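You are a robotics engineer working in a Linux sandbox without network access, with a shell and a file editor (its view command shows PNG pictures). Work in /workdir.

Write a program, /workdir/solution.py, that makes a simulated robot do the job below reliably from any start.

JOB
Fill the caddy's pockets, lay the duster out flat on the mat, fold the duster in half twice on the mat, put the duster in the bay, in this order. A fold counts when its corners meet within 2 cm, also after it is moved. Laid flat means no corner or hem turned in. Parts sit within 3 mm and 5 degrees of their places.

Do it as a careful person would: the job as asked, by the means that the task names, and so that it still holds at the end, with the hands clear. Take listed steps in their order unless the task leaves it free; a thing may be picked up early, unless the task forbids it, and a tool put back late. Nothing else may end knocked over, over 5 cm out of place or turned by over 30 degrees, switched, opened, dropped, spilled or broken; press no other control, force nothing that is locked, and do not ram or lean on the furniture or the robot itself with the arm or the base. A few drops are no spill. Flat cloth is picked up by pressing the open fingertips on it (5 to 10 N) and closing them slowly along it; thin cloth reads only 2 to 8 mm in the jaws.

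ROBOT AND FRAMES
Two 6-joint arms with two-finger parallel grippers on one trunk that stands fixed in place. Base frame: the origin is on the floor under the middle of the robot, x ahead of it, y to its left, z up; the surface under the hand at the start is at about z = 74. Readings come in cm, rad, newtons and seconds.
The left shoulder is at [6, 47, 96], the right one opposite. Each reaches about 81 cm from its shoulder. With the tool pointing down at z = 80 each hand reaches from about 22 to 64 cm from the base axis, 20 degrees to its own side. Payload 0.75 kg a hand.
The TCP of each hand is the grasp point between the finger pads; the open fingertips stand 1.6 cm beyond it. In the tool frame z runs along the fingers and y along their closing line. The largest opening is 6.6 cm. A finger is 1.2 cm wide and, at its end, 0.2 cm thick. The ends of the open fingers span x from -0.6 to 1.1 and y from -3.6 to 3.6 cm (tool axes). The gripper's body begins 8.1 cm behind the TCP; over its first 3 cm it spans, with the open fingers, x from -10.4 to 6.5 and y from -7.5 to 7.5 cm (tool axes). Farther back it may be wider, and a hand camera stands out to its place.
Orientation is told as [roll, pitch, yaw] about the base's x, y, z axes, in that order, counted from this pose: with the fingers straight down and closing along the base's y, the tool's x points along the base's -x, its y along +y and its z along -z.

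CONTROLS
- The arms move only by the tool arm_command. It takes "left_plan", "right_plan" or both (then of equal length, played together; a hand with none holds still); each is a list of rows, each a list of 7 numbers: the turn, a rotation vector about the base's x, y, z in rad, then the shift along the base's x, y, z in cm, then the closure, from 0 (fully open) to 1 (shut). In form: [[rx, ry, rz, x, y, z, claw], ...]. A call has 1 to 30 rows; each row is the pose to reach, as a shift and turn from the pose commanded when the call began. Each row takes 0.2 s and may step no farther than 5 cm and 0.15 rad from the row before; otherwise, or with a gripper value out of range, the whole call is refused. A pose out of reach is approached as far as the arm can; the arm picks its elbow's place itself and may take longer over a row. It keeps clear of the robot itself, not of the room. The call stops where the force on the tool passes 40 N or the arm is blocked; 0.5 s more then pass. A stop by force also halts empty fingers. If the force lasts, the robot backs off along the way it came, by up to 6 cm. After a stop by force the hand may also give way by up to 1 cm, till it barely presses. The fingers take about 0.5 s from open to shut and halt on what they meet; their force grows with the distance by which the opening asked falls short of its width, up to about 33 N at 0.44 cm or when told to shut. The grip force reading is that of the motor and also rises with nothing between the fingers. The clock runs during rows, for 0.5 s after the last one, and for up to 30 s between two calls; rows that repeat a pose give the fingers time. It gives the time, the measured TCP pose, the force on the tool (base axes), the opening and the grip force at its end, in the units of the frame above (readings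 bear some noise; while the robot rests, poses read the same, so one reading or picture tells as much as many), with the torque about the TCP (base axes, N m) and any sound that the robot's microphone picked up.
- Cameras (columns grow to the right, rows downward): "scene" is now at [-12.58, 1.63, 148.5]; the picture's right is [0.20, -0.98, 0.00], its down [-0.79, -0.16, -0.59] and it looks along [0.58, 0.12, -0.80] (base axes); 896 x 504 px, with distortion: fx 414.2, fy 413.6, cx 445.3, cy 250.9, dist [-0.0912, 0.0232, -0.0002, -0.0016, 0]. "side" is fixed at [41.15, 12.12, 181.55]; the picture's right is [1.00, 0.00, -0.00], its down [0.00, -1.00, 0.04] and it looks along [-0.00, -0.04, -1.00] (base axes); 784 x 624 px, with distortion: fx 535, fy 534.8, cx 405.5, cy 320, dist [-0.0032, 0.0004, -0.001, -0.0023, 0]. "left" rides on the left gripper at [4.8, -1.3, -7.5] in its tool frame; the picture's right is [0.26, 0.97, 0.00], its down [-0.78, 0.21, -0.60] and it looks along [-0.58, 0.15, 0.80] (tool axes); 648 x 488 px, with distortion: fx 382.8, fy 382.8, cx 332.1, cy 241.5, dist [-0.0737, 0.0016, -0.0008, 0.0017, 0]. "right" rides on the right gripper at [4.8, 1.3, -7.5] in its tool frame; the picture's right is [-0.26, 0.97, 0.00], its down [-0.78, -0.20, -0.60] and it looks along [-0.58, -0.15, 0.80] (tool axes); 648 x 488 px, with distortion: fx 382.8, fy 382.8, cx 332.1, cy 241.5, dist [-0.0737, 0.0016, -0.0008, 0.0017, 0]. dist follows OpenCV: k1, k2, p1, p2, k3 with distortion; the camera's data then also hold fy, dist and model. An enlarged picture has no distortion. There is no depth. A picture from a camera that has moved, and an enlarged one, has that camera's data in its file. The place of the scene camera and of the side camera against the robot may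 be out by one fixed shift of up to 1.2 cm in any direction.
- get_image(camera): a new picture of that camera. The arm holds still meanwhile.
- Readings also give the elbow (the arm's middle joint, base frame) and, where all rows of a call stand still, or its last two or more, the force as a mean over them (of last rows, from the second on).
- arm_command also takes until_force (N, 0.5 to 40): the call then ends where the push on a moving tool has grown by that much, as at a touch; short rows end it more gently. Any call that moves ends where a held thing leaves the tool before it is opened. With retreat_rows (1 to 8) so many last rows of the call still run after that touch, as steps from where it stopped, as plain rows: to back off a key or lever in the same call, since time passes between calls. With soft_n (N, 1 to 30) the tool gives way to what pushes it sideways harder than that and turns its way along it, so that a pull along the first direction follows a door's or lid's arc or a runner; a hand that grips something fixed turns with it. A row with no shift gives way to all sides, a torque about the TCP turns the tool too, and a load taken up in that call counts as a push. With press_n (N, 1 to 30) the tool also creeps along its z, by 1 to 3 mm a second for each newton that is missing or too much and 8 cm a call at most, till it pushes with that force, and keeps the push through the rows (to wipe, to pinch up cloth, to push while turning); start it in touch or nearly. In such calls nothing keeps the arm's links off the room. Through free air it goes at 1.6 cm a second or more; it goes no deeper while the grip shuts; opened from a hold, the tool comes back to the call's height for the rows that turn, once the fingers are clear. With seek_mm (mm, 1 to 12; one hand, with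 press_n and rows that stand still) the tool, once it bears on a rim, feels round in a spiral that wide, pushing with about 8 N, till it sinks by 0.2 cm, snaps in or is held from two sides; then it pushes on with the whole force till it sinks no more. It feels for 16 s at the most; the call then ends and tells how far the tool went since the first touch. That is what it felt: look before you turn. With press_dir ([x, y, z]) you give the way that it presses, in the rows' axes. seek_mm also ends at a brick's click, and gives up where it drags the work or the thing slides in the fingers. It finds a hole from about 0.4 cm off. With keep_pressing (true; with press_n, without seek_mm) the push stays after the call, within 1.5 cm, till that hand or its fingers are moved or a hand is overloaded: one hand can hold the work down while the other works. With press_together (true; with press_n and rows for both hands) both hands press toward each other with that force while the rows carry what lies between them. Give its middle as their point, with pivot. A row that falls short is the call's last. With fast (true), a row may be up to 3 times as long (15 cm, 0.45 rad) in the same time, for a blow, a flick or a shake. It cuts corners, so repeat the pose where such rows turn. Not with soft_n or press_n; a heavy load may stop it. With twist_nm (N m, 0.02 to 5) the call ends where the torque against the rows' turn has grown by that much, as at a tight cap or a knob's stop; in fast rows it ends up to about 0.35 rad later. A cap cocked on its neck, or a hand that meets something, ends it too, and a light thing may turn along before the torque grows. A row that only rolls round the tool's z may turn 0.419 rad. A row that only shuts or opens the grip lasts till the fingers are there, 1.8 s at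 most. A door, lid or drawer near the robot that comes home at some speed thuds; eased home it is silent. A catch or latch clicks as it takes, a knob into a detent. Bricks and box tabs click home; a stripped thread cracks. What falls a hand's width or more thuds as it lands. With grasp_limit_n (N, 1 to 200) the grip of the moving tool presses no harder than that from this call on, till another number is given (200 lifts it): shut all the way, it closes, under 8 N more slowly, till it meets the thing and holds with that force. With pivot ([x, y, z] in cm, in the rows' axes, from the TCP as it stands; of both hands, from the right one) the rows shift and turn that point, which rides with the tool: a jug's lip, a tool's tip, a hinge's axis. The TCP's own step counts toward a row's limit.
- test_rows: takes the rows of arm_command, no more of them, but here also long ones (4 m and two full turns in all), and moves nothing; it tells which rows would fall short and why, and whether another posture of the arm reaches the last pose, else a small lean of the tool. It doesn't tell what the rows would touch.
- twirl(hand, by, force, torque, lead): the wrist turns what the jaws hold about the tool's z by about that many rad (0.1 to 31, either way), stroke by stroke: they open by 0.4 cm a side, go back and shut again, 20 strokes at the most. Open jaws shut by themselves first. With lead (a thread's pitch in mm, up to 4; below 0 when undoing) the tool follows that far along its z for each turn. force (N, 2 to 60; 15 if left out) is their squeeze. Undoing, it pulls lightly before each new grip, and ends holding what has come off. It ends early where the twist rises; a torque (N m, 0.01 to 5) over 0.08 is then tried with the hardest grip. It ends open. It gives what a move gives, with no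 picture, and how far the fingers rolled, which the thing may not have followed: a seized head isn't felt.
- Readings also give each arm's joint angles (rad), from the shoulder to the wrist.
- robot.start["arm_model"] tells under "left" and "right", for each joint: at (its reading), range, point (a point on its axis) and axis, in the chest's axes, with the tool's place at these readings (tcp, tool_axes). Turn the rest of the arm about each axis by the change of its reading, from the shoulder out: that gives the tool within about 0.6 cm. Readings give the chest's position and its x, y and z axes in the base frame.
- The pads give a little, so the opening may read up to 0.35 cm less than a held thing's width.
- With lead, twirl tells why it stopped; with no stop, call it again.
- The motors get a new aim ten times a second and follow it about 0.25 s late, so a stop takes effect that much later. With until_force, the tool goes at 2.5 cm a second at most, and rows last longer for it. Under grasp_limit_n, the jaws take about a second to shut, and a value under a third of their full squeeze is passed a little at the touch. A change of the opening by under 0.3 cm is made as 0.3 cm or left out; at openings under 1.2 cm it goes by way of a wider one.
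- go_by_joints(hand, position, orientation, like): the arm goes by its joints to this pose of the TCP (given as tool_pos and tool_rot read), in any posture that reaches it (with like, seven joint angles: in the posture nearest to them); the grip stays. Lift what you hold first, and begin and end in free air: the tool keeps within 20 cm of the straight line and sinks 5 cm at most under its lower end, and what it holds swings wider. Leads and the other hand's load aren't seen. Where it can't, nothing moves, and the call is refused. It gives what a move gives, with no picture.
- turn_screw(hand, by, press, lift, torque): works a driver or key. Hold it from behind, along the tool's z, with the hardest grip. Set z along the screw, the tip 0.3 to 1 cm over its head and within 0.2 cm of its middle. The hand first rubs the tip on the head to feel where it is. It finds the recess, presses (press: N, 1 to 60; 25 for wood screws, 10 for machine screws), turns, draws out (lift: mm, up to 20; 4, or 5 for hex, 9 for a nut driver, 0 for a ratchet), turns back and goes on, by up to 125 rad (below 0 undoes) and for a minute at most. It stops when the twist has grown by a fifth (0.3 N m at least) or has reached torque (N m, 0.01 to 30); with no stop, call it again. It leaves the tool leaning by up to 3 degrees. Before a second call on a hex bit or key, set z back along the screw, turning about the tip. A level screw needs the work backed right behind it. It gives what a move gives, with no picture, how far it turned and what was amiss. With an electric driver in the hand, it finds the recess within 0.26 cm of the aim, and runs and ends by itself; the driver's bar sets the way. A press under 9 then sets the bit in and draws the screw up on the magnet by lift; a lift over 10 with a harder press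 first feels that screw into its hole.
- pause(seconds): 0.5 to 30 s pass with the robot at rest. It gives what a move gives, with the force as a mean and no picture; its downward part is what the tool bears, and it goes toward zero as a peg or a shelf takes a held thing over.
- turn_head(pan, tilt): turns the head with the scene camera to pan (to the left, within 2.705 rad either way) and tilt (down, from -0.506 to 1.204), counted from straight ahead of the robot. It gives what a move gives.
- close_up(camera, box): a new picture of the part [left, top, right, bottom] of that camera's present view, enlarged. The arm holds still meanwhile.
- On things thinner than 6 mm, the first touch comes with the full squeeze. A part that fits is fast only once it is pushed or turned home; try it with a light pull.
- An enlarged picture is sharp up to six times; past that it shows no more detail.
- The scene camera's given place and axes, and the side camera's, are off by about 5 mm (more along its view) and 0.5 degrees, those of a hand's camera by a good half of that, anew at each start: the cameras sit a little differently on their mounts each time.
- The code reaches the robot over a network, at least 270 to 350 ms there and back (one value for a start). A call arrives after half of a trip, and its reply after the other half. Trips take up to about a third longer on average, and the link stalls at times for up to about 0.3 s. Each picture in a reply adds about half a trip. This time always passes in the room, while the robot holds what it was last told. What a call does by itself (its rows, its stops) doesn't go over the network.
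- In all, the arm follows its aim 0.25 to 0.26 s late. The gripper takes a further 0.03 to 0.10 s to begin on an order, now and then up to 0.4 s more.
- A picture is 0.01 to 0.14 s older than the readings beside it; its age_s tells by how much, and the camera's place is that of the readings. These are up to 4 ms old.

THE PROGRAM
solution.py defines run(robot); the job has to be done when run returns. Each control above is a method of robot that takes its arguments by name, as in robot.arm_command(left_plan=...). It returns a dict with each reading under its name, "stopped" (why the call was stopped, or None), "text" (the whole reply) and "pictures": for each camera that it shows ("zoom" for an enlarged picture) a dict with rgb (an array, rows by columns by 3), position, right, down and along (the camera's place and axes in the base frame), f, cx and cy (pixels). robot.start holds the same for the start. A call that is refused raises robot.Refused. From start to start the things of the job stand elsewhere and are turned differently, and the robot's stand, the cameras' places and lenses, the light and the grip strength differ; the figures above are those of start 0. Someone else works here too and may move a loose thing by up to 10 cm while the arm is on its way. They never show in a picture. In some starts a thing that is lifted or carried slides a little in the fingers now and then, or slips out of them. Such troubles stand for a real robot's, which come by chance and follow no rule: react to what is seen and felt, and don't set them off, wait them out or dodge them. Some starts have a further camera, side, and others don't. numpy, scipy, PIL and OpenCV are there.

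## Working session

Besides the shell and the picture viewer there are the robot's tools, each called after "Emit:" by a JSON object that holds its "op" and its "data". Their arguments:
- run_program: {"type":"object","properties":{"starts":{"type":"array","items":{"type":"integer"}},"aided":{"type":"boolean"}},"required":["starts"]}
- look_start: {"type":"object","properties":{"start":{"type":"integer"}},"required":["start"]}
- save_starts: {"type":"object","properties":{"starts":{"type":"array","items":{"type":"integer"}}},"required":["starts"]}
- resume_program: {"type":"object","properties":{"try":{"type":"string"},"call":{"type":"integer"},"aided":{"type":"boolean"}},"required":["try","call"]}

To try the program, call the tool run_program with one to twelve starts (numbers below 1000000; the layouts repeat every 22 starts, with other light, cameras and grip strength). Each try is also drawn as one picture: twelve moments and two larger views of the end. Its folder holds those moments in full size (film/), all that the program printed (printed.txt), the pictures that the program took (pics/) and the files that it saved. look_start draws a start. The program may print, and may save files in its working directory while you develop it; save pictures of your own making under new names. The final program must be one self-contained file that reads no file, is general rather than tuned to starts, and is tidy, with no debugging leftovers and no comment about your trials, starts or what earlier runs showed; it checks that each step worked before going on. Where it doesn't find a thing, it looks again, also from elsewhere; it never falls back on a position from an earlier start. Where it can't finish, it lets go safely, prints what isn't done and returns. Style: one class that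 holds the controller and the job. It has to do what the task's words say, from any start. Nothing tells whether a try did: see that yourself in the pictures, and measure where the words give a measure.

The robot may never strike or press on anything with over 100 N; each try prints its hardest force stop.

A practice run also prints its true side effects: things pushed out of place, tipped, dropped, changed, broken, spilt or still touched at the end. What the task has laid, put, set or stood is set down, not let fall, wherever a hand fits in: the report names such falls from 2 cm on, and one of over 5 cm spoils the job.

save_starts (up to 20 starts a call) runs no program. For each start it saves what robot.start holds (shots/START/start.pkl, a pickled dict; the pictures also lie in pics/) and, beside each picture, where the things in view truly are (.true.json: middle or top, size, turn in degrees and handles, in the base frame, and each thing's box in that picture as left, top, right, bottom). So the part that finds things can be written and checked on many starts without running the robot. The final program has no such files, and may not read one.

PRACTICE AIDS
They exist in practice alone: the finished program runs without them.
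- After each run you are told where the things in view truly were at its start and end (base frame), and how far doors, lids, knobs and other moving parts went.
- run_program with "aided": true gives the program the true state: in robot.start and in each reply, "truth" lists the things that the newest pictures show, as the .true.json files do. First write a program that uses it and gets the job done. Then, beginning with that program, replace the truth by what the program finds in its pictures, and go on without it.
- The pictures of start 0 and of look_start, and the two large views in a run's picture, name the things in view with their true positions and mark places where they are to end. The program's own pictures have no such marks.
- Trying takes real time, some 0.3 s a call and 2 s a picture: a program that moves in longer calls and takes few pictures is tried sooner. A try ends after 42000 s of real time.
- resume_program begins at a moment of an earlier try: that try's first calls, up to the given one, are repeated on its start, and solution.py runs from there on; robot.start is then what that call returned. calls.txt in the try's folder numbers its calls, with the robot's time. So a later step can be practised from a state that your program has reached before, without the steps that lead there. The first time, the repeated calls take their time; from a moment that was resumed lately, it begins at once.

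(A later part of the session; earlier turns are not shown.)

View /workdir/v/s.png

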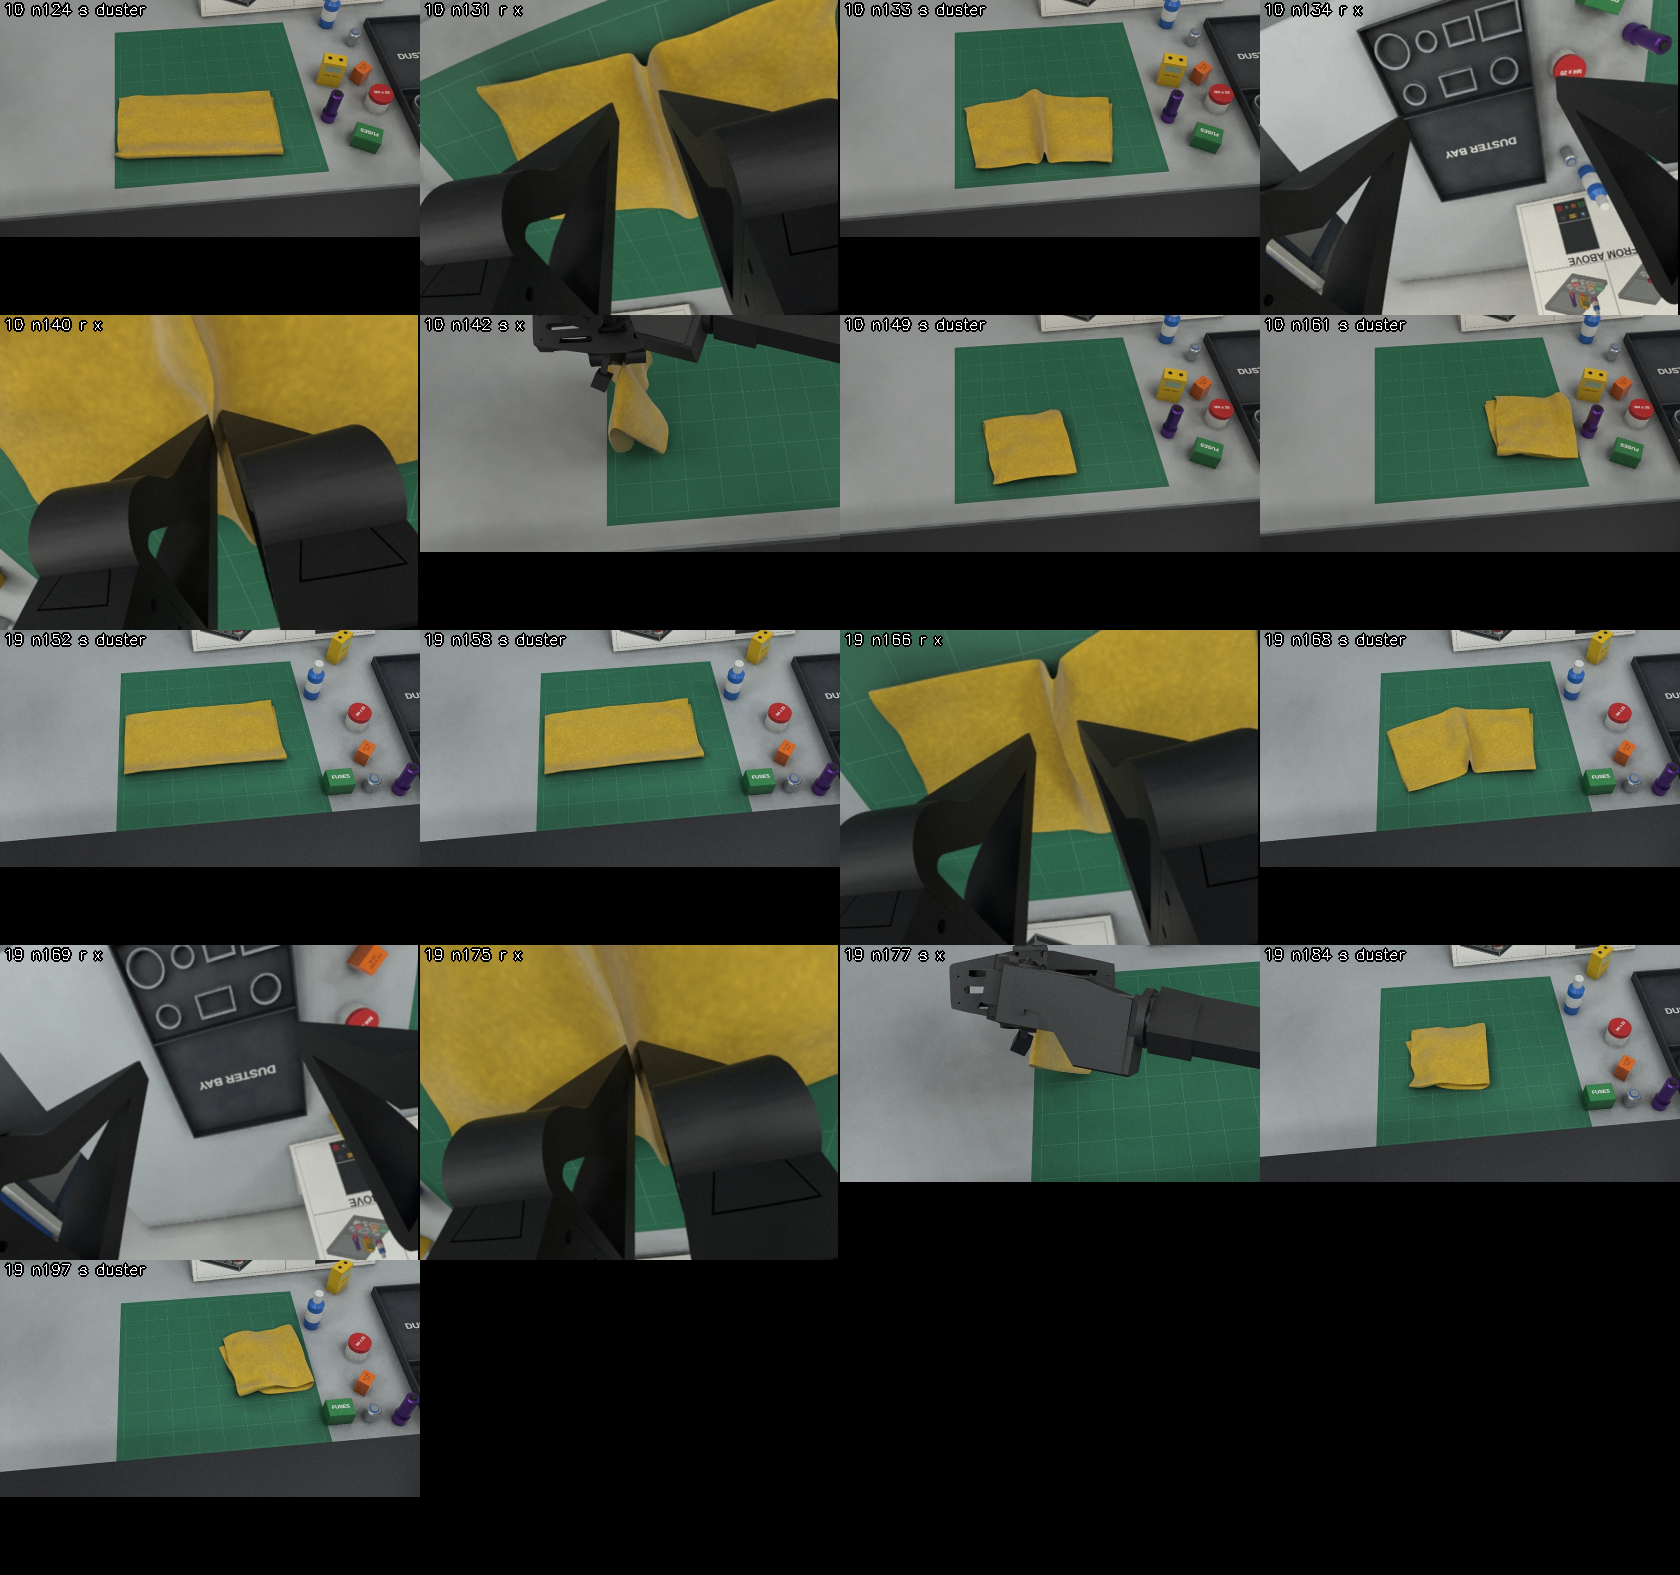

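```bash
cd /workdir; for n in 031 032 033 034 035 036 037 038 040 041 042 043; do echo "== $n"; cut -c1-230 runs/${n}_start11/log.txt | grep -v "  at \|  down\|  tips\|  lift\|pair" | head -14; done
```

```text
== 031
[73|p0|t180|r8] left [ 2.68  0.09 -1.63]
[73|p0|t180|r8] right [ 5.07  0.19 -1.03]
[75|p0|t186|r51] {'left': np.float64(-0.39961970827442883), 'right': np.float64(0.7038317041391622)}
[83|p1|t200|r131] LOOK 0.84 at [ 3.99 -0.19] [25.09 28.92] 5 [0.91 0.21 1.9  0.65] 1.52 true 0.83 top 3.2 [27.5, 19.5, 27.9, 21.8, 35.9, 33.1]
[83|p1|t200|r131] duster  [[35.0, 2.0, 74.1], [39.6, -25.1, 75.7], [59.0, -24.5, 77.2], [56.8, 3.2, 74.3]] open 0.83 top 77.2
== 032
[53|p1|t128|r2] LOOK 1.00 at [-2.46  2.99] [29.36 29.44] 1 [0.56 0.15 0.27 2.58] 1.64 true 0.97 top 1.4 [26.6, 27.4, 29.1, 29.4, 41.4, 38.0]
[53|p1|t128|r2] duster  [[56.7, 6.5, 74.1], [54.6, -20.0, 74.1], [27.3, -22.6, 74.6], [27.3, 6.5, 74.1]] open 0.97 top 75.4
[57|p1|t138|r32]    rub [ 56.91 -20.45  74.09] [-5.5, -3.5, 8.2] 0.0
[59|p2|t139|r42] press hinge [27.6, 26.8, 38.3] [ 55.75 -20.02  74.1 ]
[63|p2|t147|r76]    rub [ 54.87 -19.    74.09] [6.0, 2.3, 8.6] 2.34
[65|p3|t149|r86] shear in 2 [27.6, 26.8, 38.3] [ 55.85 -20.02  74.1 ]
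[69|p3|t157|r123]    rub [ 56.21 -19.6   74.11] [-8.3, -3.8, 6.2] 4.45
[71|p4|t158|r132] spread out [27.9, 27.5, 39.3] [ 58.67 -22.29  74.1 ]
[75|p4|t169|r175]    rub [ 59.48 -22.48  74.1 ] [-2.1, -1.2, 6.5] 4.99
[77|p5|t170|r183] spread along hinge [27.7, 26.9, 38.8] [ 60.56 -20.48  74.1 ]
[81|p5|t180|r234]    rub [ 61.32 -20.5   74.11] [4.2, 3.2, 9.9] 0.19
[85|p7|t186|r276] pinch along hinge [26.7, 26.4, 38.1] [ 61.76 -21.07  74.1 ]
== 033
[98|p1|t226|r5] LOOK 0.84 at [ 4.   -0.18] [25.09 28.92] 6 [0.92 0.18 1.92 0.73] 1.54 true 0.83 top 3.2 [27.5, 19.5, 27.9, 21.8, 35.9, 33.1]
[98|p1|t226|r5] duster  [[35.0, 2.0, 74.1], [39.6, -25.1, 75.7], [59.0, -24.5, 77.2], [56.8, 3.2, 74.3]] open 0.83 top 77.2
[102|p1|t235|r35]    rub [ 40.16 -25.43  74.04] [-2.2, -0.5, 7.9] 0.0
[104|p2|t237|r44] press hinge [19.3, 27.5, 32.9] [ 40.79 -24.94  75.5 ]
[108|p2|t245|r77]    rub [ 40.16 -25.38  74.06] [4.0, 3.6, 5.8] 4.99
[110|p3|t246|r88] spread out from behind the tip [22.9, 27.8, 34.1] [ 37.62 -27.87  75.6 ]
[114|p3|t254|r132]    rub [ 38.02 -27.4   74.11] [3.7, 2.7, 6.0] 6.5
[116|p4|t256|r143] spread out from the tip [23.3, 27.8, 34.3] [ 35.43 -29.79  75.4 ]
[120|p4|t264|r177]    rub [ 34.65 -30.56  74.05] [3.8, 2.3, 5.9] 0.19
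[124|p6|t269|r225] pinch ear [22.1, 27.8, 33.5] [ 35.13 -29.99  82.1 ]
== 034
[98|p1|t226|r4] LOOK 0.84 at [ 4.   -0.18] [25.1  28.92] 6 [0.93 0.18 1.89 0.74] 1.54 true 0.83 top 3.2 [27.5, 19.5, 27.9, 21.8, 35.9, 33.1]
[98|p1|t226|r4] duster  [[35.0, 2.0, 74.1], [39.6, -25.1, 75.7], [59.0, -24.5, 77.2], [56.8, 3.2, 74.3]] open 0.83 top 77.2
Traceback (most recent call last):
  File "/workdir/dev/dbg.py", line 80, in run
    try: body(j)
         ~~~~^^^
  File "solution.py", line 12, in body
    pin=c-24*o; P=j.stance(L,at_height(pin,.3),heading(o),.4); j.come_down({L:P},4.5); j.correct({L:P},.9); j.show('pin',L)
                                                               ~~~~~~~~~~~^^^^^^^^^^^
  File "/workdir/dev/cl3.py", line 11, in come_down
    super().come_down(poses,*a)
    ~~~~~~~~~~~~~~~~~^^^^^^^^^^
  File "/workdir/dev/job.py", line 1388, in come_down
    for hand, (place, axes) in poses.items():
== 035
[98|p1|t226|r6] LOOK 0.84 at [ 4.   -0.18] [25.1  28.92] 6 [0.93 0.18 1.89 0.74] 1.54 true 0.83 top 3.2 [27.5, 19.5, 27.9, 21.8, 35.9, 33.1]
[98|p1|t226|r6] duster  [[35.0, 2.0, 74.1], [39.6, -25.1, 75.7], [59.0, -24.5, 77.2], [56.8, 3.2, 74.3]] open 0.83 top 77.2
[102|p1|t236|r35] pin l: p=[53.12 -6.41 75.95] e=[-0.1  -0.03  0.2 ] F=[-3.8, 4.2, 8.0] o=4.54 g=0.0
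[106|p1|t245|r105] [ 37.36 -28.16  74.08] [3.7, 2.7, -1.0]
[109|p2|t248|r131] hover brush [22.1, 27.5, 35.8] [ 37.81 -26.97  75.9 ] [35.48  0.42 74.1 ]
[113|p2|t255|r189] [ 34.88 -29.71  74.01] [5.3, 6.5, 4.3]
[116|p3|t258|r213] press brush [19.0, 25.1, 32.4] [ 37.18 -23.37  75.8 ] [35.77  1.62 74.1 ]
[117|p3|t262|r251] pinch l: p=[53.11 -6.57 75.96] e=[-0.11 -0.18  0.21] F=[-0.7, 1.0, 6.8] o=0.19 g=32.6
[121|p3|t270|r346] [ 34.16 -26.21  74.04] [5.8, 4.6, 5.0]
[124|p4|t272|r378] pinch + press brush [19.3, 23.8, 30.8] [ 35.47 -22.48  75.8 ] [35.88  1.22 74.1 ]
== 036
[98|p1|t226|r5] LOOK 0.84 at [ 4.   -0.18] [25.1  28.92] 6 [0.93 0.18 1.89 0.74] 1.54 true 0.83 top 3.2 [27.5, 19.5, 27.9, 21.8, 35.9, 33.1]
[98|p1|t226|r5] duster  [[35.0, 2.0, 74.1], [39.6, -25.1, 75.7], [59.0, -24.5, 77.2], [56.8, 3.2, 74.3]] open 0.83 top 77.2
[102|p2|t233|r19] in [19.5, 27.5, 33.1] [ 40.59 -25.04  75.7 ] [35.77  2.02 74.1 ] [ 42.05 -23.49  75.03] [0.2, -0.1, 2.1]
[104|p3|t237|r35] opened [20.4, 28.9, 34.8] [ 39.81 -26.55  75.1 ] [35.77  2.02 74.1 ] [ 42.08 -23.48  74.98] [-0.2, 1.0, 1.3]
[106|p4|t239|r49] shifted [19.9, 28.2, 34.0] [ 40.2  -25.75  75.9 ] [35.77  2.02 74.1 ] [ 40.54 -24.97  74.21] [3.2, 2.6, -2.0]
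[108|p5|t240|r60] pressed [19.9, 28.2, 34.0] [ 40.2  -25.75  75.9 ] [35.77  2.02 74.1 ] [ 40.77 -24.87  74.17] [1.9, 0.9, 0.5]
[110|p6|t242|r66] lifted [19.9, 28.2, 34.0] [ 40.2  -25.75  75.9 ] [35.77  2.02 74.1 ] [ 40.34 -25.1   78.15] [-0.7, 0.3, -3.4]
[114|p7|t247|r77] in [19.9, 28.2, 34.0] [ 40.2  -25.75  75.9 ] [35.77  2.02 74.1 ] [ 41.38 -24.36  74.86] [1.4, 1.4, 1.4]
[116|p8|t250|r88] opened [20.0, 28.2, 34.0] [ 40.1  -25.75  75.9 ] [35.77  2.02 74.1 ] [ 41.23 -24.49  74.71] [0.2, -0.1, 1.2]
[118|p9|t252|r96] shifted [20.2, 28.6, 34.8] [ 39.5  -26.35  75.9 ] [35.57  1.92 74.1 ] [ 39.82 -25.68  74.14] [3.3, 2.5, -2.4]
[120|p10|t253|r106] pressed [20.3, 28.5, 34.7] [ 39.5  -26.25  75.9 ] [35.57  1.92 74.1 ] [ 39.97 -25.62  74.08] [2.2, 0.4, 1.6]
[122|p11|t255|r113] lifted [20.2, 28.5, 34.7] [ 39.6  -26.25  75.9 ] [35.57  1.92 74.1 ] [ 39.48 -25.92  78.27] [0.3, 0.5, -3.3]
== 037
[53|p1|t128|r2] LOOK 1.00 at [-2.46  2.99] [29.36 29.44] 1 [0.56 0.15 0.27 2.58] 1.64 true 0.97 top 1.4 [26.6, 27.4, 29.1, 29.4, 41.4, 38.0]
[53|p1|t128|r2] duster  [[56.7, 6.5, 74.1], [54.6, -20.0, 74.1], [27.3, -22.6, 74.6], [27.3, 6.5, 74.1]] open 0.97 top 75.4
[58|p1|t143|r71]   up r [ 50.94 -16.49  74.66] o=0.19 g=33.4
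[59|p2|t143|r75] pinched tipz 0.7 out 3.9 z 0.1 dist 4.1
[61|p3|t144|r89] drag tipz 1.8 out 4.6 z 0.1 dist 5.0
[63|p4|t146|r102] drag tipz 2.8 out 3.4 z 0.2 dist 4.4
[65|p5|t148|r115] drag tipz 3.9 out 2.1 z 0.1 dist 4.4
[67|p6|t149|r128] drag tipz 4.7 out 1.2 z 0.1 dist 4.8
[69|p7|t151|r141] drag tipz 4.7 out 3.6 z 0.1 dist 5.9
[71|p8|t153|r156] drag tipz 3.4 out 4.6 z 0.3 dist 5.7
[75|p9|t164|r252] LOOK 0.59 at [-1.93  3.44] [25.66 24.36] 2 [ 3.6   0.2   4.55 15.96] 9.45 true 0.59 top 4.0 [18.5, 21.4, 28.9, 28.7, 39.9, 21.3]
[75|p9|t164|r252] duster  [[58.4, 3.2, 74.4], [45.5, -10.1, 74.2], [29.9, -24.7, 74.1], [29.7, 4.2, 74.1]] open 0.59 top 78.0
== 038
[53|p1|t128|r2] LOOK 1.00 at [-2.46  2.99] [29.36 29.44] 1 [0.56 0.15 0.27 2.58] 1.64 true 0.97 top 1.4 [26.6, 27.4, 29.1, 29.4, 41.4, 38.0]
[53|p1|t128|r2] duster  [[56.7, 6.5, 74.1], [54.6, -20.0, 74.1], [27.3, -22.6, 74.6], [27.3, 6.5, 74.1]] open 0.97 top 75.4
[58|p1|t148|r102]   up r [ 51.33 -16.41  74.86] o=0.19 g=33.4
[60|p3|t148|r111] pinched at -0.1 tipz 0.9 out 3.4 z 0.1 dist 3.7
[63|p5|t150|r127] drag at 1.4 tipz 1.5 out 3.4 z 0.1 dist 3.8
[66|p7|t152|r145] drag at 3.0 tipz 1.5 out 3.3 z 0.1 dist 3.8
[69|p9|t154|r164] drag at 4.5 tipz 1.5 out 3.2 z 0.1 dist 3.7
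[72|p11|t155|r183] drag at 5.9 tipz 1.6 out 3.2 z 0.1 dist 3.8
[75|p13|t157|r201] drag at 7.5 tipz 1.6 out 3.1 z 0.1 dist 3.7
[78|p15|t159|r217] drag at 8.9 tipz 1.5 out 3.0 z 0.1 dist 3.7
[81|p17|t162|r242] drag at 9.0 tipz 8.1 out 1.8 z 5.5 dist 3.6
[84|p19|t165|r274] drag at -4.9 tipz 9.7 out 2.2 z 7.0 dist 4.0
[87|p21|t167|r293] drag at -4.1 tipz 7.2 out 1.9 z 4.3 dist 3.9
[90|p23|t170|r316] drag at 0.9 tipz 3.1 out 2.0 z 0.9 dist 3.4
== 040
[53|p1|t128|r2] LOOK 1.00 at [-2.46  2.99] [29.36 29.44] 1 [0.56 0.15 0.27 2.58] 1.64 true 0.97 top 1.4 [26.6, 27.4, 29.1, 29.4, 41.4, 38.0]
[53|p1|t128|r2] duster  [[56.7, 6.5, 74.1], [54.6, -20.0, 74.1], [27.3, -22.6, 74.6], [27.3, 6.5, 74.1]] open 0.97 top 75.4
[58|p1|t142|r54]   up r [ 52.05 -17.4   74.72] o=0.19 g=33.3
[59|p2|t142|r57] pinched at 0.0 tipz 0.7 out 1.9 z 0.1 dist 2.1
[61|p3|t144|r71] drag 0.3 at -1.0 tipz 5.3 out 0.9 z 3.1 dist 2.7
[63|p4|t147|r86] drag 0.7 at -2.0 tipz 5.7 out 1.2 z 4.0 dist 2.6
[65|p5|t149|r101] drag 0.7 at -0.2 tipz 3.1 out 1.3 z 1.5 dist 2.5
[67|p6|t150|r115] drag 0.7 at 2.1 tipz 2.4 out 1.4 z 0.9 dist 2.5
[69|p7|t152|r131] drag 0.7 at 4.1 tipz 1.7 out 1.7 z 0.3 dist 2.5
[71|p8|t154|r151] drag 0.7 at 5.9 tipz 1.1 out 1.8 z 0.3 dist 2.3
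[73|p9|t156|r168] drag 0.6 at 7.5 tipz 0.3 out 2.4 z 0.2 dist 2.6
[75|p10|t158|r187] drag 0.3 at 10.6 tipz 1.5 out 1.9 z 0.2 dist 2.5
[77|p11|t160|r205] drag 0.0 at 12.0 tipz 3.1 out 1.2 z 0.9 dist 2.8
[79|p12|t162|r222] drag -0.2 at 14.0 tipz 3.8 out 0.8 z 1.6 dist 2.7
== 041
[97|p1|t225|r2] LOOK 0.84 at [ 4.   -0.18] [25.09 28.92] 5 [0.99 0.17 1.89 0.8 ] 1.52 true 0.83 top 3.2 [27.5, 19.5, 27.9, 21.8, 35.9, 33.1]
[97|p1|t225|r2] duster  [[35.0, 2.0, 74.1], [39.6, -25.1, 75.7], [59.0, -24.5, 77.2], [56.8, 3.2, 74.3]] open 0.83 top 77.2
[101|p2|t232|r17] hover at -4.8 tipz 0.8 corner -4.3 z 1.7 diag 33.1
[103|p3|t234|r28] open at -3.7 tipz 0.2 corner -4.4 z 1.8 diag 33.0
[105|p4|t237|r42] press at -4.1 tipz 0.0 corner -4.7 z 1.7 diag 32.8
[107|p5|t239|r50] off at -3.2 tipz 5.5 corner -4.4 z 1.7 diag 33.0
[109|p6|t243|r58] LOOK 0.83 at [ 4.01 -0.18] [25.06 28.93] 6 [1.   0.14 1.99 0.89] 1.50 true 0.83 top 3.2 [27.5, 19.4, 27.9, 21.8, 35.9, 33.0]
[109|p6|t243|r58] duster  [[35.0, 2.0, 74.1], [39.7, -25.0, 75.7], [59.0, -24.5, 77.2], [56.8, 3.2, 74.3]] open 0.83 top 77.2
== 042
[97|p1|t225|r2] LOOK 0.84 at [ 4.   -0.18] [25.09 28.92] 5 [0.99 0.17 1.89 0.81] 1.52 true 0.83 top 3.2 [27.5, 19.5, 27.9, 21.8, 35.9, 33.1]
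[97|p1|t225|r2] duster  [[35.0, 2.0, 74.1], [39.6, -25.1, 75.7], [59.0, -24.5, 77.2], [56.8, 3.2, 74.3]] open 0.83 top 77.2
[101|p2|t232|r17] hover at -4.7 tipz 0.9 corner -2.8 z 1.7 diag 33.1
[103|p3|t234|r30] open at -3.7 tipz 0.3 corner -1.6 z 1.8 diag 34.3
[105|p4|t237|r44] press at -4.1 tipz 0.0 corner -1.6 z 1.8 diag 34.3
[107|p5|t239|r52] off at -3.1 tipz 5.5 corner -1.6 z 1.8 diag 34.3
[109|p6|t243|r60] LOOK 0.84 at [ 3.98 -0.25] [25.11 29.06] 6 [1.08 0.21 1.57 0.8 ] 1.58 true 0.84 top 3.1 [28.4, 20.2, 27.9, 21.8, 35.9, 34.4]
[109|p6|t243|r60] duster  [[35.0, 2.0, 74.1], [38.9, -26.1, 75.8], [59.0, -24.5, 77.1], [56.8, 3.2, 74.3]] open 0.84 top 77.1
== 043
[97|p1|t225|r2] LOOK 0.84 at [ 3.99 -0.18] [25.09 28.93] 5 [0.9  0.23 1.9  0.79] 1.41 true 0.83 top 3.2 [27.5, 19.5, 27.9, 21.8, 35.9, 33.1]
[97|p1|t225|r2] duster  [[35.0, 2.0, 74.1], [39.6, -25.1, 75.7], [59.0, -24.5, 77.2], [56.8, 3.2, 74.3]] open 0.83 top 77.2
[102|p1|t243|r41]   up r [ 40.17 -25.42  76.66] o=0.16 g=17.2
[103|p2|t243|r44] duster straddled [[35.0, 2.0, 74.1], [39.0, -25.3, 77.7], [58.9, -24.5, 77.1], [56.8, 3.2, 74.3]] open 0.83 top 77.7
[109|p2|t263|r129]   up l [38.94  0.73 75.05] o=0.22 g=33.0
[111|p2|t268|r154]   width 27.9
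[113|p4|t268|r159] duster hang [[32.6, 6.4, 102.5], [34.7, -22.2, 104.9], [35.3, -22.7, 79.5], [34.9, 5.8, 79.7]] open 0.07 top 105.6
[113|p4|t268|r159] 0.22 0.16 [ 35.61 -22.28 103.83]
[121|p4|t287|r228] True
[122|p5|t287|r230] LOOK 0.85 at [ 0.09 -0.44] [25.18 29.57] 12 [0.07 1.73 0.75 0.37] 2.45 true 0.86 top 2.5 [27.8, 22.7, 29.0, 18.4, 36.7, 33.2]
[122|p5|t287|r230] duster  [[50.8, 4.9, 74.4], [57.1, -22.1, 76.5], [35.3, -28.4, 75.2], [32.9, 0.5, 74.1]] open 0.86 top 76.5
```

```bash
cd /workdir; for d in runs/0{08,09,10,11,12,13,14,15,16,17,18,19,20,21,22}_*; do echo "== $d"; cat $d/log.txt $d/printed.txt 2>/dev/null | cut -c1-190 | grep -i " F .* lifted\|duster\|soft" | head -7; done 2>/dev/null | head -120
```

```text
== runs/008_start10
[40|p19|t76|r112] duster  [[43.8, 17.6, 74.1], [40.8, 9.6, 74.1], [26.8, 6.2, 74.1], [40.3, 2.4, 75.1]] open 0.24 top 80.4
[51|p21|t102|r198] duster hang [[46.0, -7.6, 94.4], [34.7, -17.4, 97.3], [37.2, -12.2, 107.4], [43.2, -20.8, 108.7]] open 0.15 top 115.3
[53|p22|t108|r221] duster trail [[50.4, 2.0, 74.1], [37.3, 11.2, 74.1], [32.2, 26.3, 74.1], [35.4, 14.5, 76.8]] open 0.33 top 80.2
== runs/008_start11
[40|p19|t69|r102] duster  [[41.3, 20.7, 74.1], [41.4, 12.7, 74.1], [39.2, -1.1, 74.1], [45.5, 12.8, 78.3]] open 0.23 top 78.9
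[45|p20|t84|r158] duster hang [[36.1, -8.9, 83.2], [33.9, -17.8, 89.1], [35.8, -15.2, 116.4], [42.4, -16.2, 101.8]] open 0.11 top 117.0
[47|p21|t90|r186] duster trail [[32.8, 3.3, 74.1], [40.4, 3.3, 74.3], [37.1, 21.4, 77.9], [39.9, 21.6, 74.1]] open 0.33 top 78.8
[52|p22|t103|r265] duster stretched [[28.1, -10.3, 103.2], [33.7, -7.1, 101.7], [31.4, 7.8, 104.4], [33.6, 8.5, 93.3]] open 0.25 top 105.4
[56|p23|t115|r317] duster double [[52.2, -11.8, 75.6], [58.2, -9.7, 75.5], [56.0, 8.6, 79.5], [52.8, 8.6, 74.1]] open 0.29 top 79.5
[62|p25|t131|r399] duster edge [[53.6, -20.1, 104.8], [56.7, -5.3, 89.0], [55.0, 10.5, 104.7], [54.4, 4.5, 95.7]] open 0.2 top 106.3
[67|p26|t143|r459] duster flat [[31.8, -16.5, 74.1], [44.7, -2.2, 74.3], [31.6, 11.0, 78.9], [32.3, 7.6, 74.1]] open 0.41 top 79.2
== runs/008_start13
[40|p19|t70|r102] duster  [[53.9, 23.5, 74.1], [53.9, 15.9, 74.1], [42.9, 4.3, 74.1], [55.6, 15.5, 74.6]] open 0.24 top 79.4
[45|p20|t89|r171] duster hang [[36.7, -7.3, 82.7], [34.2, -14.4, 89.2], [39.3, -15.8, 116.8], [40.9, -18.4, 97.0]] open 0.12 top 117.1
[47|p21|t95|r195] duster trail [[31.5, 0.0, 74.1], [35.8, 4.1, 74.8], [39.2, 21.2, 76.7], [41.4, 14.4, 75.6]] open 0.31 top 78.1
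[52|p22|t108|r261] duster stretched [[30.3, -12.3, 102.8], [34.0, -7.4, 97.5], [31.3, 8.3, 103.6], [31.9, 10.6, 87.0]] open 0.22 top 104.9
[56|p23|t115|r296] duster double [[53.7, -13.0, 76.1], [54.3, -7.1, 74.1], [58.8, 12.3, 75.5], [44.3, 8.6, 74.1]] open 0.3 top 79.3
[68|p26|t136|r402] duster edge [[54.0, -19.7, 106.0], [55.1, -18.4, 82.6], [52.5, 7.7, 80.5], [54.4, 1.9, 98.5]] open 0.14 top 107.7
[73|p27|t149|r442] duster flat [[29.4, -19.6, 74.4], [52.5, -14.9, 74.1], [48.3, 14.0, 74.1], [25.0, 6.6, 74.1]] open 0.86 top 76.8
== runs/008_start16
[40|p19|t70|r104] duster  [[47.3, 25.4, 74.1], [42.8, 18.2, 74.1], [32.7, 9.8, 74.1], [48.9, 13.4, 74.1]] open 0.24 top 80.2
[45|p20|t86|r154] duster hang [[35.7, -11.1, 84.2], [38.4, -18.7, 88.9], [35.6, -17.5, 114.3], [43.9, -11.7, 99.2]] open 0.14 top 114.3
[47|p21|t92|r178] duster trail [[33.9, 5.3, 74.1], [40.1, 5.8, 74.1], [37.9, 22.9, 78.7], [38.3, 18.9, 75.2]] open 0.31 top 78.7
[52|p22|t109|r267] duster stretched [[30.0, -5.2, 84.9], [30.7, -9.2, 97.0], [32.5, 6.2, 101.8], [36.6, 14.3, 89.1]] open 0.17 top 103.1
[56|p23|t117|r295] duster double [[36.4, -8.7, 74.1], [51.1, -9.0, 74.1], [53.7, 4.2, 76.1], [45.5, 13.1, 74.1]] open 0.48 top 78.5
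== runs/008_start19
[40|p19|t78|r116] duster  [[41.7, 21.5, 74.1], [45.6, 11.9, 74.1], [39.5, -1.9, 74.1], [49.7, 12.2, 74.1]] open 0.27 top 80.3
[45|p20|t98|r204] duster hang [[40.3, -8.5, 77.7], [34.4, -15.6, 92.8], [40.2, -15.0, 113.6], [42.0, -12.5, 88.6]] open 0.13 top 114.8
[47|p21|t104|r244] duster trail [[47.5, -0.7, 74.1], [26.3, 16.4, 74.1], [39.3, 23.1, 74.5], [35.4, 5.6, 75.4]] open 0.43 top 77.7
[52|p22|t117|r324] duster stretched [[29.2, -13.1, 102.6], [25.9, 9.3, 86.5], [30.3, 11.1, 100.8], [24.5, 4.4, 84.4]] open 0.19 top 103.9
[56|p23|t125|r361] duster double [[52.5, -13.9, 76.3], [37.6, 8.6, 74.1], [51.7, 9.9, 75.3], [35.1, 3.6, 75.7]] open 0.45 top 77.3
[62|p25|t142|r435] duster edge [[49.3, -16.4, 105.6], [50.2, -12.3, 77.9], [59.8, 6.4, 83.7], [49.6, 10.9, 105.1]] open 0.16 top 107.3
[67|p26|t154|r480] duster flat [[22.4, -17.0, 75.6], [48.8, -13.8, 74.1], [49.2, 2.5, 74.9], [21.5, 10.1, 76.3]] open 0.81 top 77.0
== runs/008_start9
[40|p19|t72|r113] duster  [[44.1, 20.2, 74.1], [40.2, 14.9, 74.1], [29.0, 5.1, 74.1], [29.5, 14.5, 74.1]] open 0.28 top 78.8
[45|p20|t87|r163] duster hang [[43.3, -12.0, 82.4], [30.4, -16.8, 89.6], [37.2, -16.2, 116.3], [33.6, -16.2, 100.7]] open 0.11 top 116.5
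[47|p21|t92|r189] duster trail [[47.1, 6.9, 74.6], [33.6, 6.0, 74.9], [35.8, 21.8, 76.3], [26.7, 23.9, 74.4]] open 0.32 top 77.8
== runs/009_start13
[74|p0|t149|r0] duster  [[29.4, -19.6, 74.4], [52.5, -14.9, 74.1], [48.3, 14.0, 74.1], [25.0, 6.6, 74.1]] open 0.86 top 76.8
[80|p1|t166|r45] gap 3.0 lim30 0.5 yaw 0.02 z -0.02 F 7.4 -> 6.7 t 6.2 o 0.14 g 1.6 lifted o 0.05 g 0.1 top 76.7 0.87
[88|p2|t178|r83] gap 3.0 lim30 1.2 yaw 0.43 z -0.06 F 13.7 -> 12.8 t 2.2 o 0.19 g 27.6 lifted o 0.19 g 28.1 top 76.6 0.84
[97|p3|t192|r140] gap 3.0 lim7 0.5 yaw 0.62 z -0.07 F 6.5 -> 7.8 t 4.2 o 0.22 g 16.5 lifted o 0.22 g 16.1 top 76.6 0.86
[105|p4|t204|r172] gap 3.0 steps 0.5 yaw 0.61 z -0.09 F 7.7 -> 7.2 t 2.0 o 0.0 g 21.7 lifted o 0.0 g 21.6 top 76.0 0.91
[113|p5|t219|r212] gap 3.0 pressn 0 yaw 0.25 z -0.04 F 3.0 -> 6.3 t 5.1 o 0.0 g 22.3 lifted o 0.0 g 22.2 top 75.9 0.93
[121|p6|t235|r259] gap 4.2 lim30 0.5 yaw 0.40 z -0.06 F 5.6 -> 7.6 t 6.1 o 0.24 g 4.5 lifted o 0.24 g 4.2 top 77.3 0.87
== runs/010_start13
[74|p0|t149|r0] duster  [[29.4, -19.6, 74.4], [52.5, -14.9, 74.1], [48.3, 14.0, 74.1], [25.0, 6.6, 74.1]] open 0.86 top 76.8
[79|p1|t167|r59] duster edge [[61.4, -23.3, 78.6], [61.3, -22.5, 100.9], [61.3, 6.0, 101.3], [59.3, 5.0, 79.3]] open 0.11 top 104.4
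[85|p2|t180|r96] duster flip [[58.2, -22.9, 74.3], [36.2, -22.5, 74.9], [35.7, 6.9, 74.7], [50.4, 3.7, 74.1]] open 0.79 top 77.4
[90|p3|t199|r160] duster edge [[55.1, -23.0, 74.4], [33.6, -20.2, 74.9], [36.9, 7.3, 80.5], [46.6, 3.9, 74.1]] open 0.68 top 82.0
[96|p4|t213|r205] duster flat [[53.6, -12.9, 74.5], [42.8, 10.9, 74.1], [34.8, 6.0, 74.1], [52.0, 7.9, 76.8]] open 0.39 top 77.7
[101|p5|t234|r277] duster tent [[48.9, -20.6, 74.1], [53.0, 3.8, 74.1], [42.9, -5.1, 77.6], [50.6, -10.5, 82.9]] open 0.18 top 90.9
[103|p6|t236|r287] duster laid [[47.7, -19.9, 74.1], [46.3, 2.9, 74.1], [36.4, -6.8, 75.9], [43.8, -12.1, 78.9]] open 0.23 top 86.8
== runs/011_start13
[80|p1|t162|r27] deep 2.9 unload z 0.23 F 6.2 -> 0.3 t 3.6  o 0.24 g 27.9 lifted o 0.22 g 27.8 top 78.6 0.86
[89|p3|t176|r70] deep 2.9 small z 0.18 F 5.7 -> 7.7 t 3.6  o 0.24 g 28.1 lifted o 0.24 g 28.2 top 78.4 0.87
[99|p5|t199|r132] deep 2.9 redo z 0.24 F 9.3 -> 8.6 t 12.8 (0.53, 3.9) o 0.53 g 3.9 lifted o 0.24 g 28.1 top 78.2 0.9
[108|p7|t217|r187] deep 2.9 unload2 z 0.23 F 6.8 -> 0.6 t 7.6  o 0.24 g 28.2 lifted o 0.24 g 28.0 top 78.2 0.91
[117|p9|t235|r238] deep 1.8 unload z 0.60 F 8.3 -> 2.6 t 7.5  o 0.43 g 3.8 lifted o 0.19 g 28.0 top 79.6 0.9
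[126|p11|t247|r266] deep 1.8 small z 0.80 F 1.3 -> 0.4 t 2.4  o 0.0 g 21.6 lifted o 0.0 g 21.5 top 75.0 0.98
[136|p13|t261|r284] deep 1.8 redo z 1.97 F 0.5 -> -0.6 t 3.3 (0.0, 21.9) o 0.0 g 21.9 lifted o 0.0 g 21.8 top 75.0 0.98
== runs/012_start13
[77|p1|t253|r7] duster start [[33.9, -22.7, 74.1], [61.5, -13.6, 74.2], [52.9, 13.8, 74.1], [25.1, 4.7, 74.1]] open 0.98 top 75.0
[89|p2|t292|r133] duster flat [[29.8, -22.5, 74.1], [58.1, -23.2, 74.3], [55.1, 5.9, 74.1], [29.6, 6.7, 74.1]] open 0.95 top 75.8
[96|p3|t312|r204] duster tent [[46.9, -22.7, 78.0], [47.1, -24.6, 78.3], [49.2, 3.9, 74.1], [45.9, 6.3, 76.5]] open 0.11 top 92.4
[98|p4|t317|r227] duster laid [[40.0, -22.5, 74.1], [42.0, -24.2, 74.2], [44.8, 5.3, 74.1], [40.5, 6.7, 74.1]] open 0.5 top 79.5
[101|p5|t322|r246] duster fold1 [[40.3, -21.9, 74.1], [42.4, -23.3, 74.1], [43.0, 6.5, 74.1], [38.7, 7.5, 74.1]] open 0.56 top 75.6
[108|p7|t341|r366] duster tent2 [[32.4, -12.6, 74.4], [40.2, -6.5, 76.5], [41.7, -4.8, 76.7], [33.7, -0.1, 74.1]] open 0.15 top 92.4
[110|p8|t345|r388] duster laid2 [[31.8, -13.8, 74.1], [39.6, -7.9, 74.1], [40.7, -7.8, 74.1], [32.7, -3.0, 74.1]] open 0.27 top 79.5
== runs/013_start13
[103|p0|t324|r2] duster  [[40.3, -21.9, 74.1], [42.4, -23.3, 74.1], [43.0, 6.5, 74.1], [38.7, 7.5, 74.1]] open 0.56 top 75.6
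[108|p1|t338|r66] R edge slide F 11.6 z 0.00 at [ 34.88 -22.11] moved [0.54 2.06] o 0.29 lifted o 0.26 g 5.0 [[39.0, -22.4, 76.4], [39.5, -23.6, 76.8], [43.2, 5.2, 74.1], [38.9, 6.6, 74.1]]
[116|p2|t352|r115] L edge still F 12.2 z 0.11 at [33.84  5.29] moved [0.28 0.54] o 0.0 lifted o 0.0 g 20.5 [[38.4, -26.8, 74.4], [40.0, -25.6, 74.2], [43.6, 2.0, 74.1], [39.8, 3.0, 74.1]]
[121|p3|t361|r138] duster a [[38.4, -26.8, 74.4], [40.0, -25.6, 74.2], [43.6, 2.0, 74.1], [39.8, 3.0, 74.1]] open 0.53 top 76.1
[126|p4|t378|r231] R mid hard F 20.5 z 0.05 at [35.62 -7.28] moved [ 0.53 -0.19] o 0.0 lifted o 0.0 g 16.0 [[39.6, -23.1, 74.1], [41.1, -23.3, 74.4], [44.0, 5.4, 74.1], [40.2, 6.4, 74.1]]
[134|p5|t394|r310] R mid light F 1.6 z 0.05 at [34.92 -8.04] moved [0.03 0.08] o 0.89 lifted o 0.82 g 24.6 [[39.7, -24.3, 74.2], [41.6, -24.1, 74.4], [44.3, -3.7, 74.1], [39.7, 1.1, 74.1]]
[142|p6|t412|r393] R crease F 12.4 z -0.05 at [29.01 -7.86] moved [0.03 0.04] o 0.72 lifted o 0.34 g 28.0 [[38.0, -23.0, 74.1], [40.1, -23.3, 74.2], [42.5, -1.4, 74.1], [37.1, -0.2, 74.1]]
== runs/014_start13
[103|p0|t324|r2] duster  [[40.3, -21.9, 74.1], [42.4, -23.3, 74.1], [43.0, 6.5, 74.1], [38.7, 7.5, 74.1]] open 0.56 top 75.6
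[107|p0|t336|r54]   soft r: p=[34.27 -7.87 75.61] e=[ 0.27 -0.14 -0.19] F=[0.9, 0.7, 9.6] o=0.22 g=27.5
[109|p1|t339|r89] duster tent2 [[35.7, -12.5, 75.0], [41.3, -8.1, 75.3], [41.7, -2.2, 75.3], [36.4, 1.1, 74.1]] open 0.18 top 90.6
[111|p2|t343|r120] duster laid2 [[36.9, -13.9, 74.1], [41.3, -10.5, 74.1], [41.7, -6.2, 74.1], [31.4, -1.6, 74.1]] open 0.28 top 78.0
[114|p3|t348|r138] duster fold2 [[36.9, -14.9, 74.1], [41.2, -11.3, 74.1], [42.1, -7.7, 74.1], [31.2, -2.7, 74.1]] open 0.3 top 78.1
[119|p4|t363|r218]   soft r: p=[ 31.14 -20.26  75.63] e=[ 0.24 -0.33 -0.56] F=[-1.2, -4.1, 8.2] o=0.24 g=5.0
[122|p6|t368|r257] duster hang [[26.7, -13.0, 77.5], [37.0, -14.1, 82.0], [38.7, -11.9, 82.1], [26.5, -7.4, 77.9]] open 0.16 top 98.7
== runs/015_start13
[78|p1|t254|r12] duster start [[33.9, -22.7, 74.1], [61.5, -13.6, 74.2], [52.9, 13.8, 74.1], [25.1, 4.7, 74.1]] open 0.98 top 75.0
[82|p1|t270|r75]   soft l: p=[28.22  3.15 75.85] e=[ 0.13 -0.08 -0.49] F=[0.0, -0.2, 7.6] o=0.22 g=27.9 r: p=[ 35.9  -20.42  75.83] e=[ 0.02 -0.16 -0.14] F=[-0.9, -0.7, 6.0] o=0.19 g=28.0
[91|p2|t288|r179] duster flat [[28.5, -22.6, 74.1], [57.9, -23.2, 74.2], [58.2, 6.3, 74.1], [28.5, 6.5, 74.1]] open 1.0 top 74.7
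[95|p2|t304|r271]   soft l: p=[42.87  3.53 75.98] e=[ 0.11 -0.   -1.24] F=[2.0, -1.4, 5.4] o=0.24 g=28.0 r: p=[ 43.11 -21.08  75.84] e=[ 0.05 -0.17 -0.7 ] F=[-1.0, -1.1, 6.2] o=0.26 g=12.3
[99|p3|t309|r319] duster tent [[52.5, -23.1, 75.2], [53.1, -23.1, 75.3], [53.8, 6.1, 74.4], [52.8, 6.2, 74.3]] open 0.09 top 89.9
[103|p4|t324|r409] duster fold1 [[48.2, -22.0, 74.5], [48.9, -21.8, 74.7], [48.2, 7.7, 74.2], [47.8, 7.7, 74.1]] open 0.51 top 75.7
[114|p8|t342|r532] duster laid2 [[43.6, 2.8, 77.9], [44.9, 8.0, 78.4], [48.4, 5.2, 74.3], [48.0, 5.2, 74.1]] open 0.23 top 79.2
== runs/016_start13
[104|p0|t326|r4] duster  [[48.2, -22.0, 74.5], [48.9, -21.8, 74.7], [48.2, 7.7, 74.2], [47.8, 7.7, 74.1]] open 0.51 top 75.7
[130|p2|t357|r181] duster pinched [[47.9, -21.8, 74.6], [48.5, -20.2, 74.3], [48.5, 5.4, 74.1], [47.0, 7.3, 74.3]] open 0.48 top 76.3
[134|p3|t363|r230] duster tent2 [[42.8, -14.9, 74.8], [48.2, -4.7, 76.4], [46.9, -1.3, 76.3], [44.3, 3.2, 74.4]] open 0.2 top 91.2
[138|p4|t371|r288] duster fold2 [[43.2, -16.5, 74.1], [47.0, -7.8, 74.1], [46.3, -5.9, 74.1], [36.6, 0.6, 74.5]] open 0.25 top 80.0
== runs/017_start13
[104|p0|t326|r3] duster  [[48.2, -22.0, 74.5], [48.9, -21.8, 74.7], [48.2, 7.7, 74.2], [47.8, 7.7, 74.1]] open 0.51 top 75.7
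[108|p0|t339|r85]   soft r: p=[35.26 -7.38 75.62] e=[ 0.29  0.11 -0.35] F=[1.0, 1.0, 6.8] o=0.46 g=27.5
[110|p2|t339|r95] duster pinched [[46.2, -21.4, 74.5], [46.8, -21.3, 74.7], [46.8, 7.8, 74.2], [46.5, 7.9, 74.1]] open 0.49 top 75.9
[112|p3|t342|r113] duster lifted [[46.4, -21.3, 74.6], [46.9, -21.1, 74.7], [45.9, 6.6, 74.2], [45.6, 6.7, 74.1]] open 0.47 top 78.3
[117|p4|t348|r143] duster released [[46.1, -21.5, 74.5], [46.7, -21.4, 74.7], [46.1, 7.5, 74.2], [45.8, 7.6, 74.1]] open 0.48 top 77.2
[124|p6|t365|r217] duster zip [[46.5, -20.8, 74.5], [47.0, -20.7, 74.7], [46.6, 6.8, 74.2], [46.3, 6.9, 74.1]] open 0.46 top 77.4
[128|p7|t371|r257] duster tent2 [[46.8, -6.1, 76.0], [46.3, -6.8, 76.4], [47.2, -3.5, 76.4], [46.3, -3.8, 75.9]] open 0.08 top 91.8
== runs/018_start13
[133|p0|t381|r2] duster  [[46.5, -6.2, 74.2], [46.0, -7.2, 74.1], [46.7, -5.7, 74.4], [46.1, -5.6, 74.3]] open 0.26 top 76.1
[145|p5|t397|r111] duster hang [[47.1, -8.8, 80.5], [46.7, -10.4, 80.5], [45.3, -5.8, 82.1], [45.0, -8.2, 80.0]] open 0.09 top 95.4
[147|p6|t402|r150] duster over [[57.1, -48.3, 80.2], [56.5, -49.7, 80.1], [55.2, -44.8, 81.9], [54.8, -47.1, 79.7]] open 0.08 top 95.1
[150|p7|t408|r207] duster down [[57.9, -56.4, 74.6], [57.0, -56.6, 74.5], [56.4, -54.7, 77.8], [56.9, -55.7, 75.4]] open 0.2 top 79.1
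[153|p8|t414|r233] duster bay [[57.9, -56.3, 74.6], [57.0, -56.5, 74.5], [55.7, -54.2, 78.1], [57.0, -55.6, 75.4]] open 0.22 top 79.1
== runs/019_start13
[151|p1|t430|r134] duster scooped [[48.5, -6.4, 74.2], [48.0, -7.3, 74.1], [48.8, -6.1, 74.5], [48.2, -5.8, 74.4]] open 0.23 top 77.3
[153|p2|t435|r172] duster drag [[58.3, -32.4, 74.2], [57.8, -33.1, 74.1], [58.7, -32.3, 74.3], [58.1, -32.0, 74.3]] open 0.19 top 82.3
[155|p3|t437|r195] duster rim [[57.8, -43.2, 74.1], [57.4, -43.6, 74.1], [58.4, -43.1, 75.0], [57.7, -42.7, 74.7]] open 0.21 top 82.3
[157|p4|t440|r223] duster down [[58.4, -52.5, 74.6], [58.0, -52.8, 74.5], [58.9, -52.8, 75.0], [58.5, -52.5, 75.0]] open 0.23 top 78.2
[160|p5|t446|r248] duster bay [[58.4, -52.5, 74.6], [58.0, -52.8, 74.5], [58.9, -52.7, 75.0], [58.5, -52.4, 74.9]] open 0.26 top 76.3
== runs/020_start0
```

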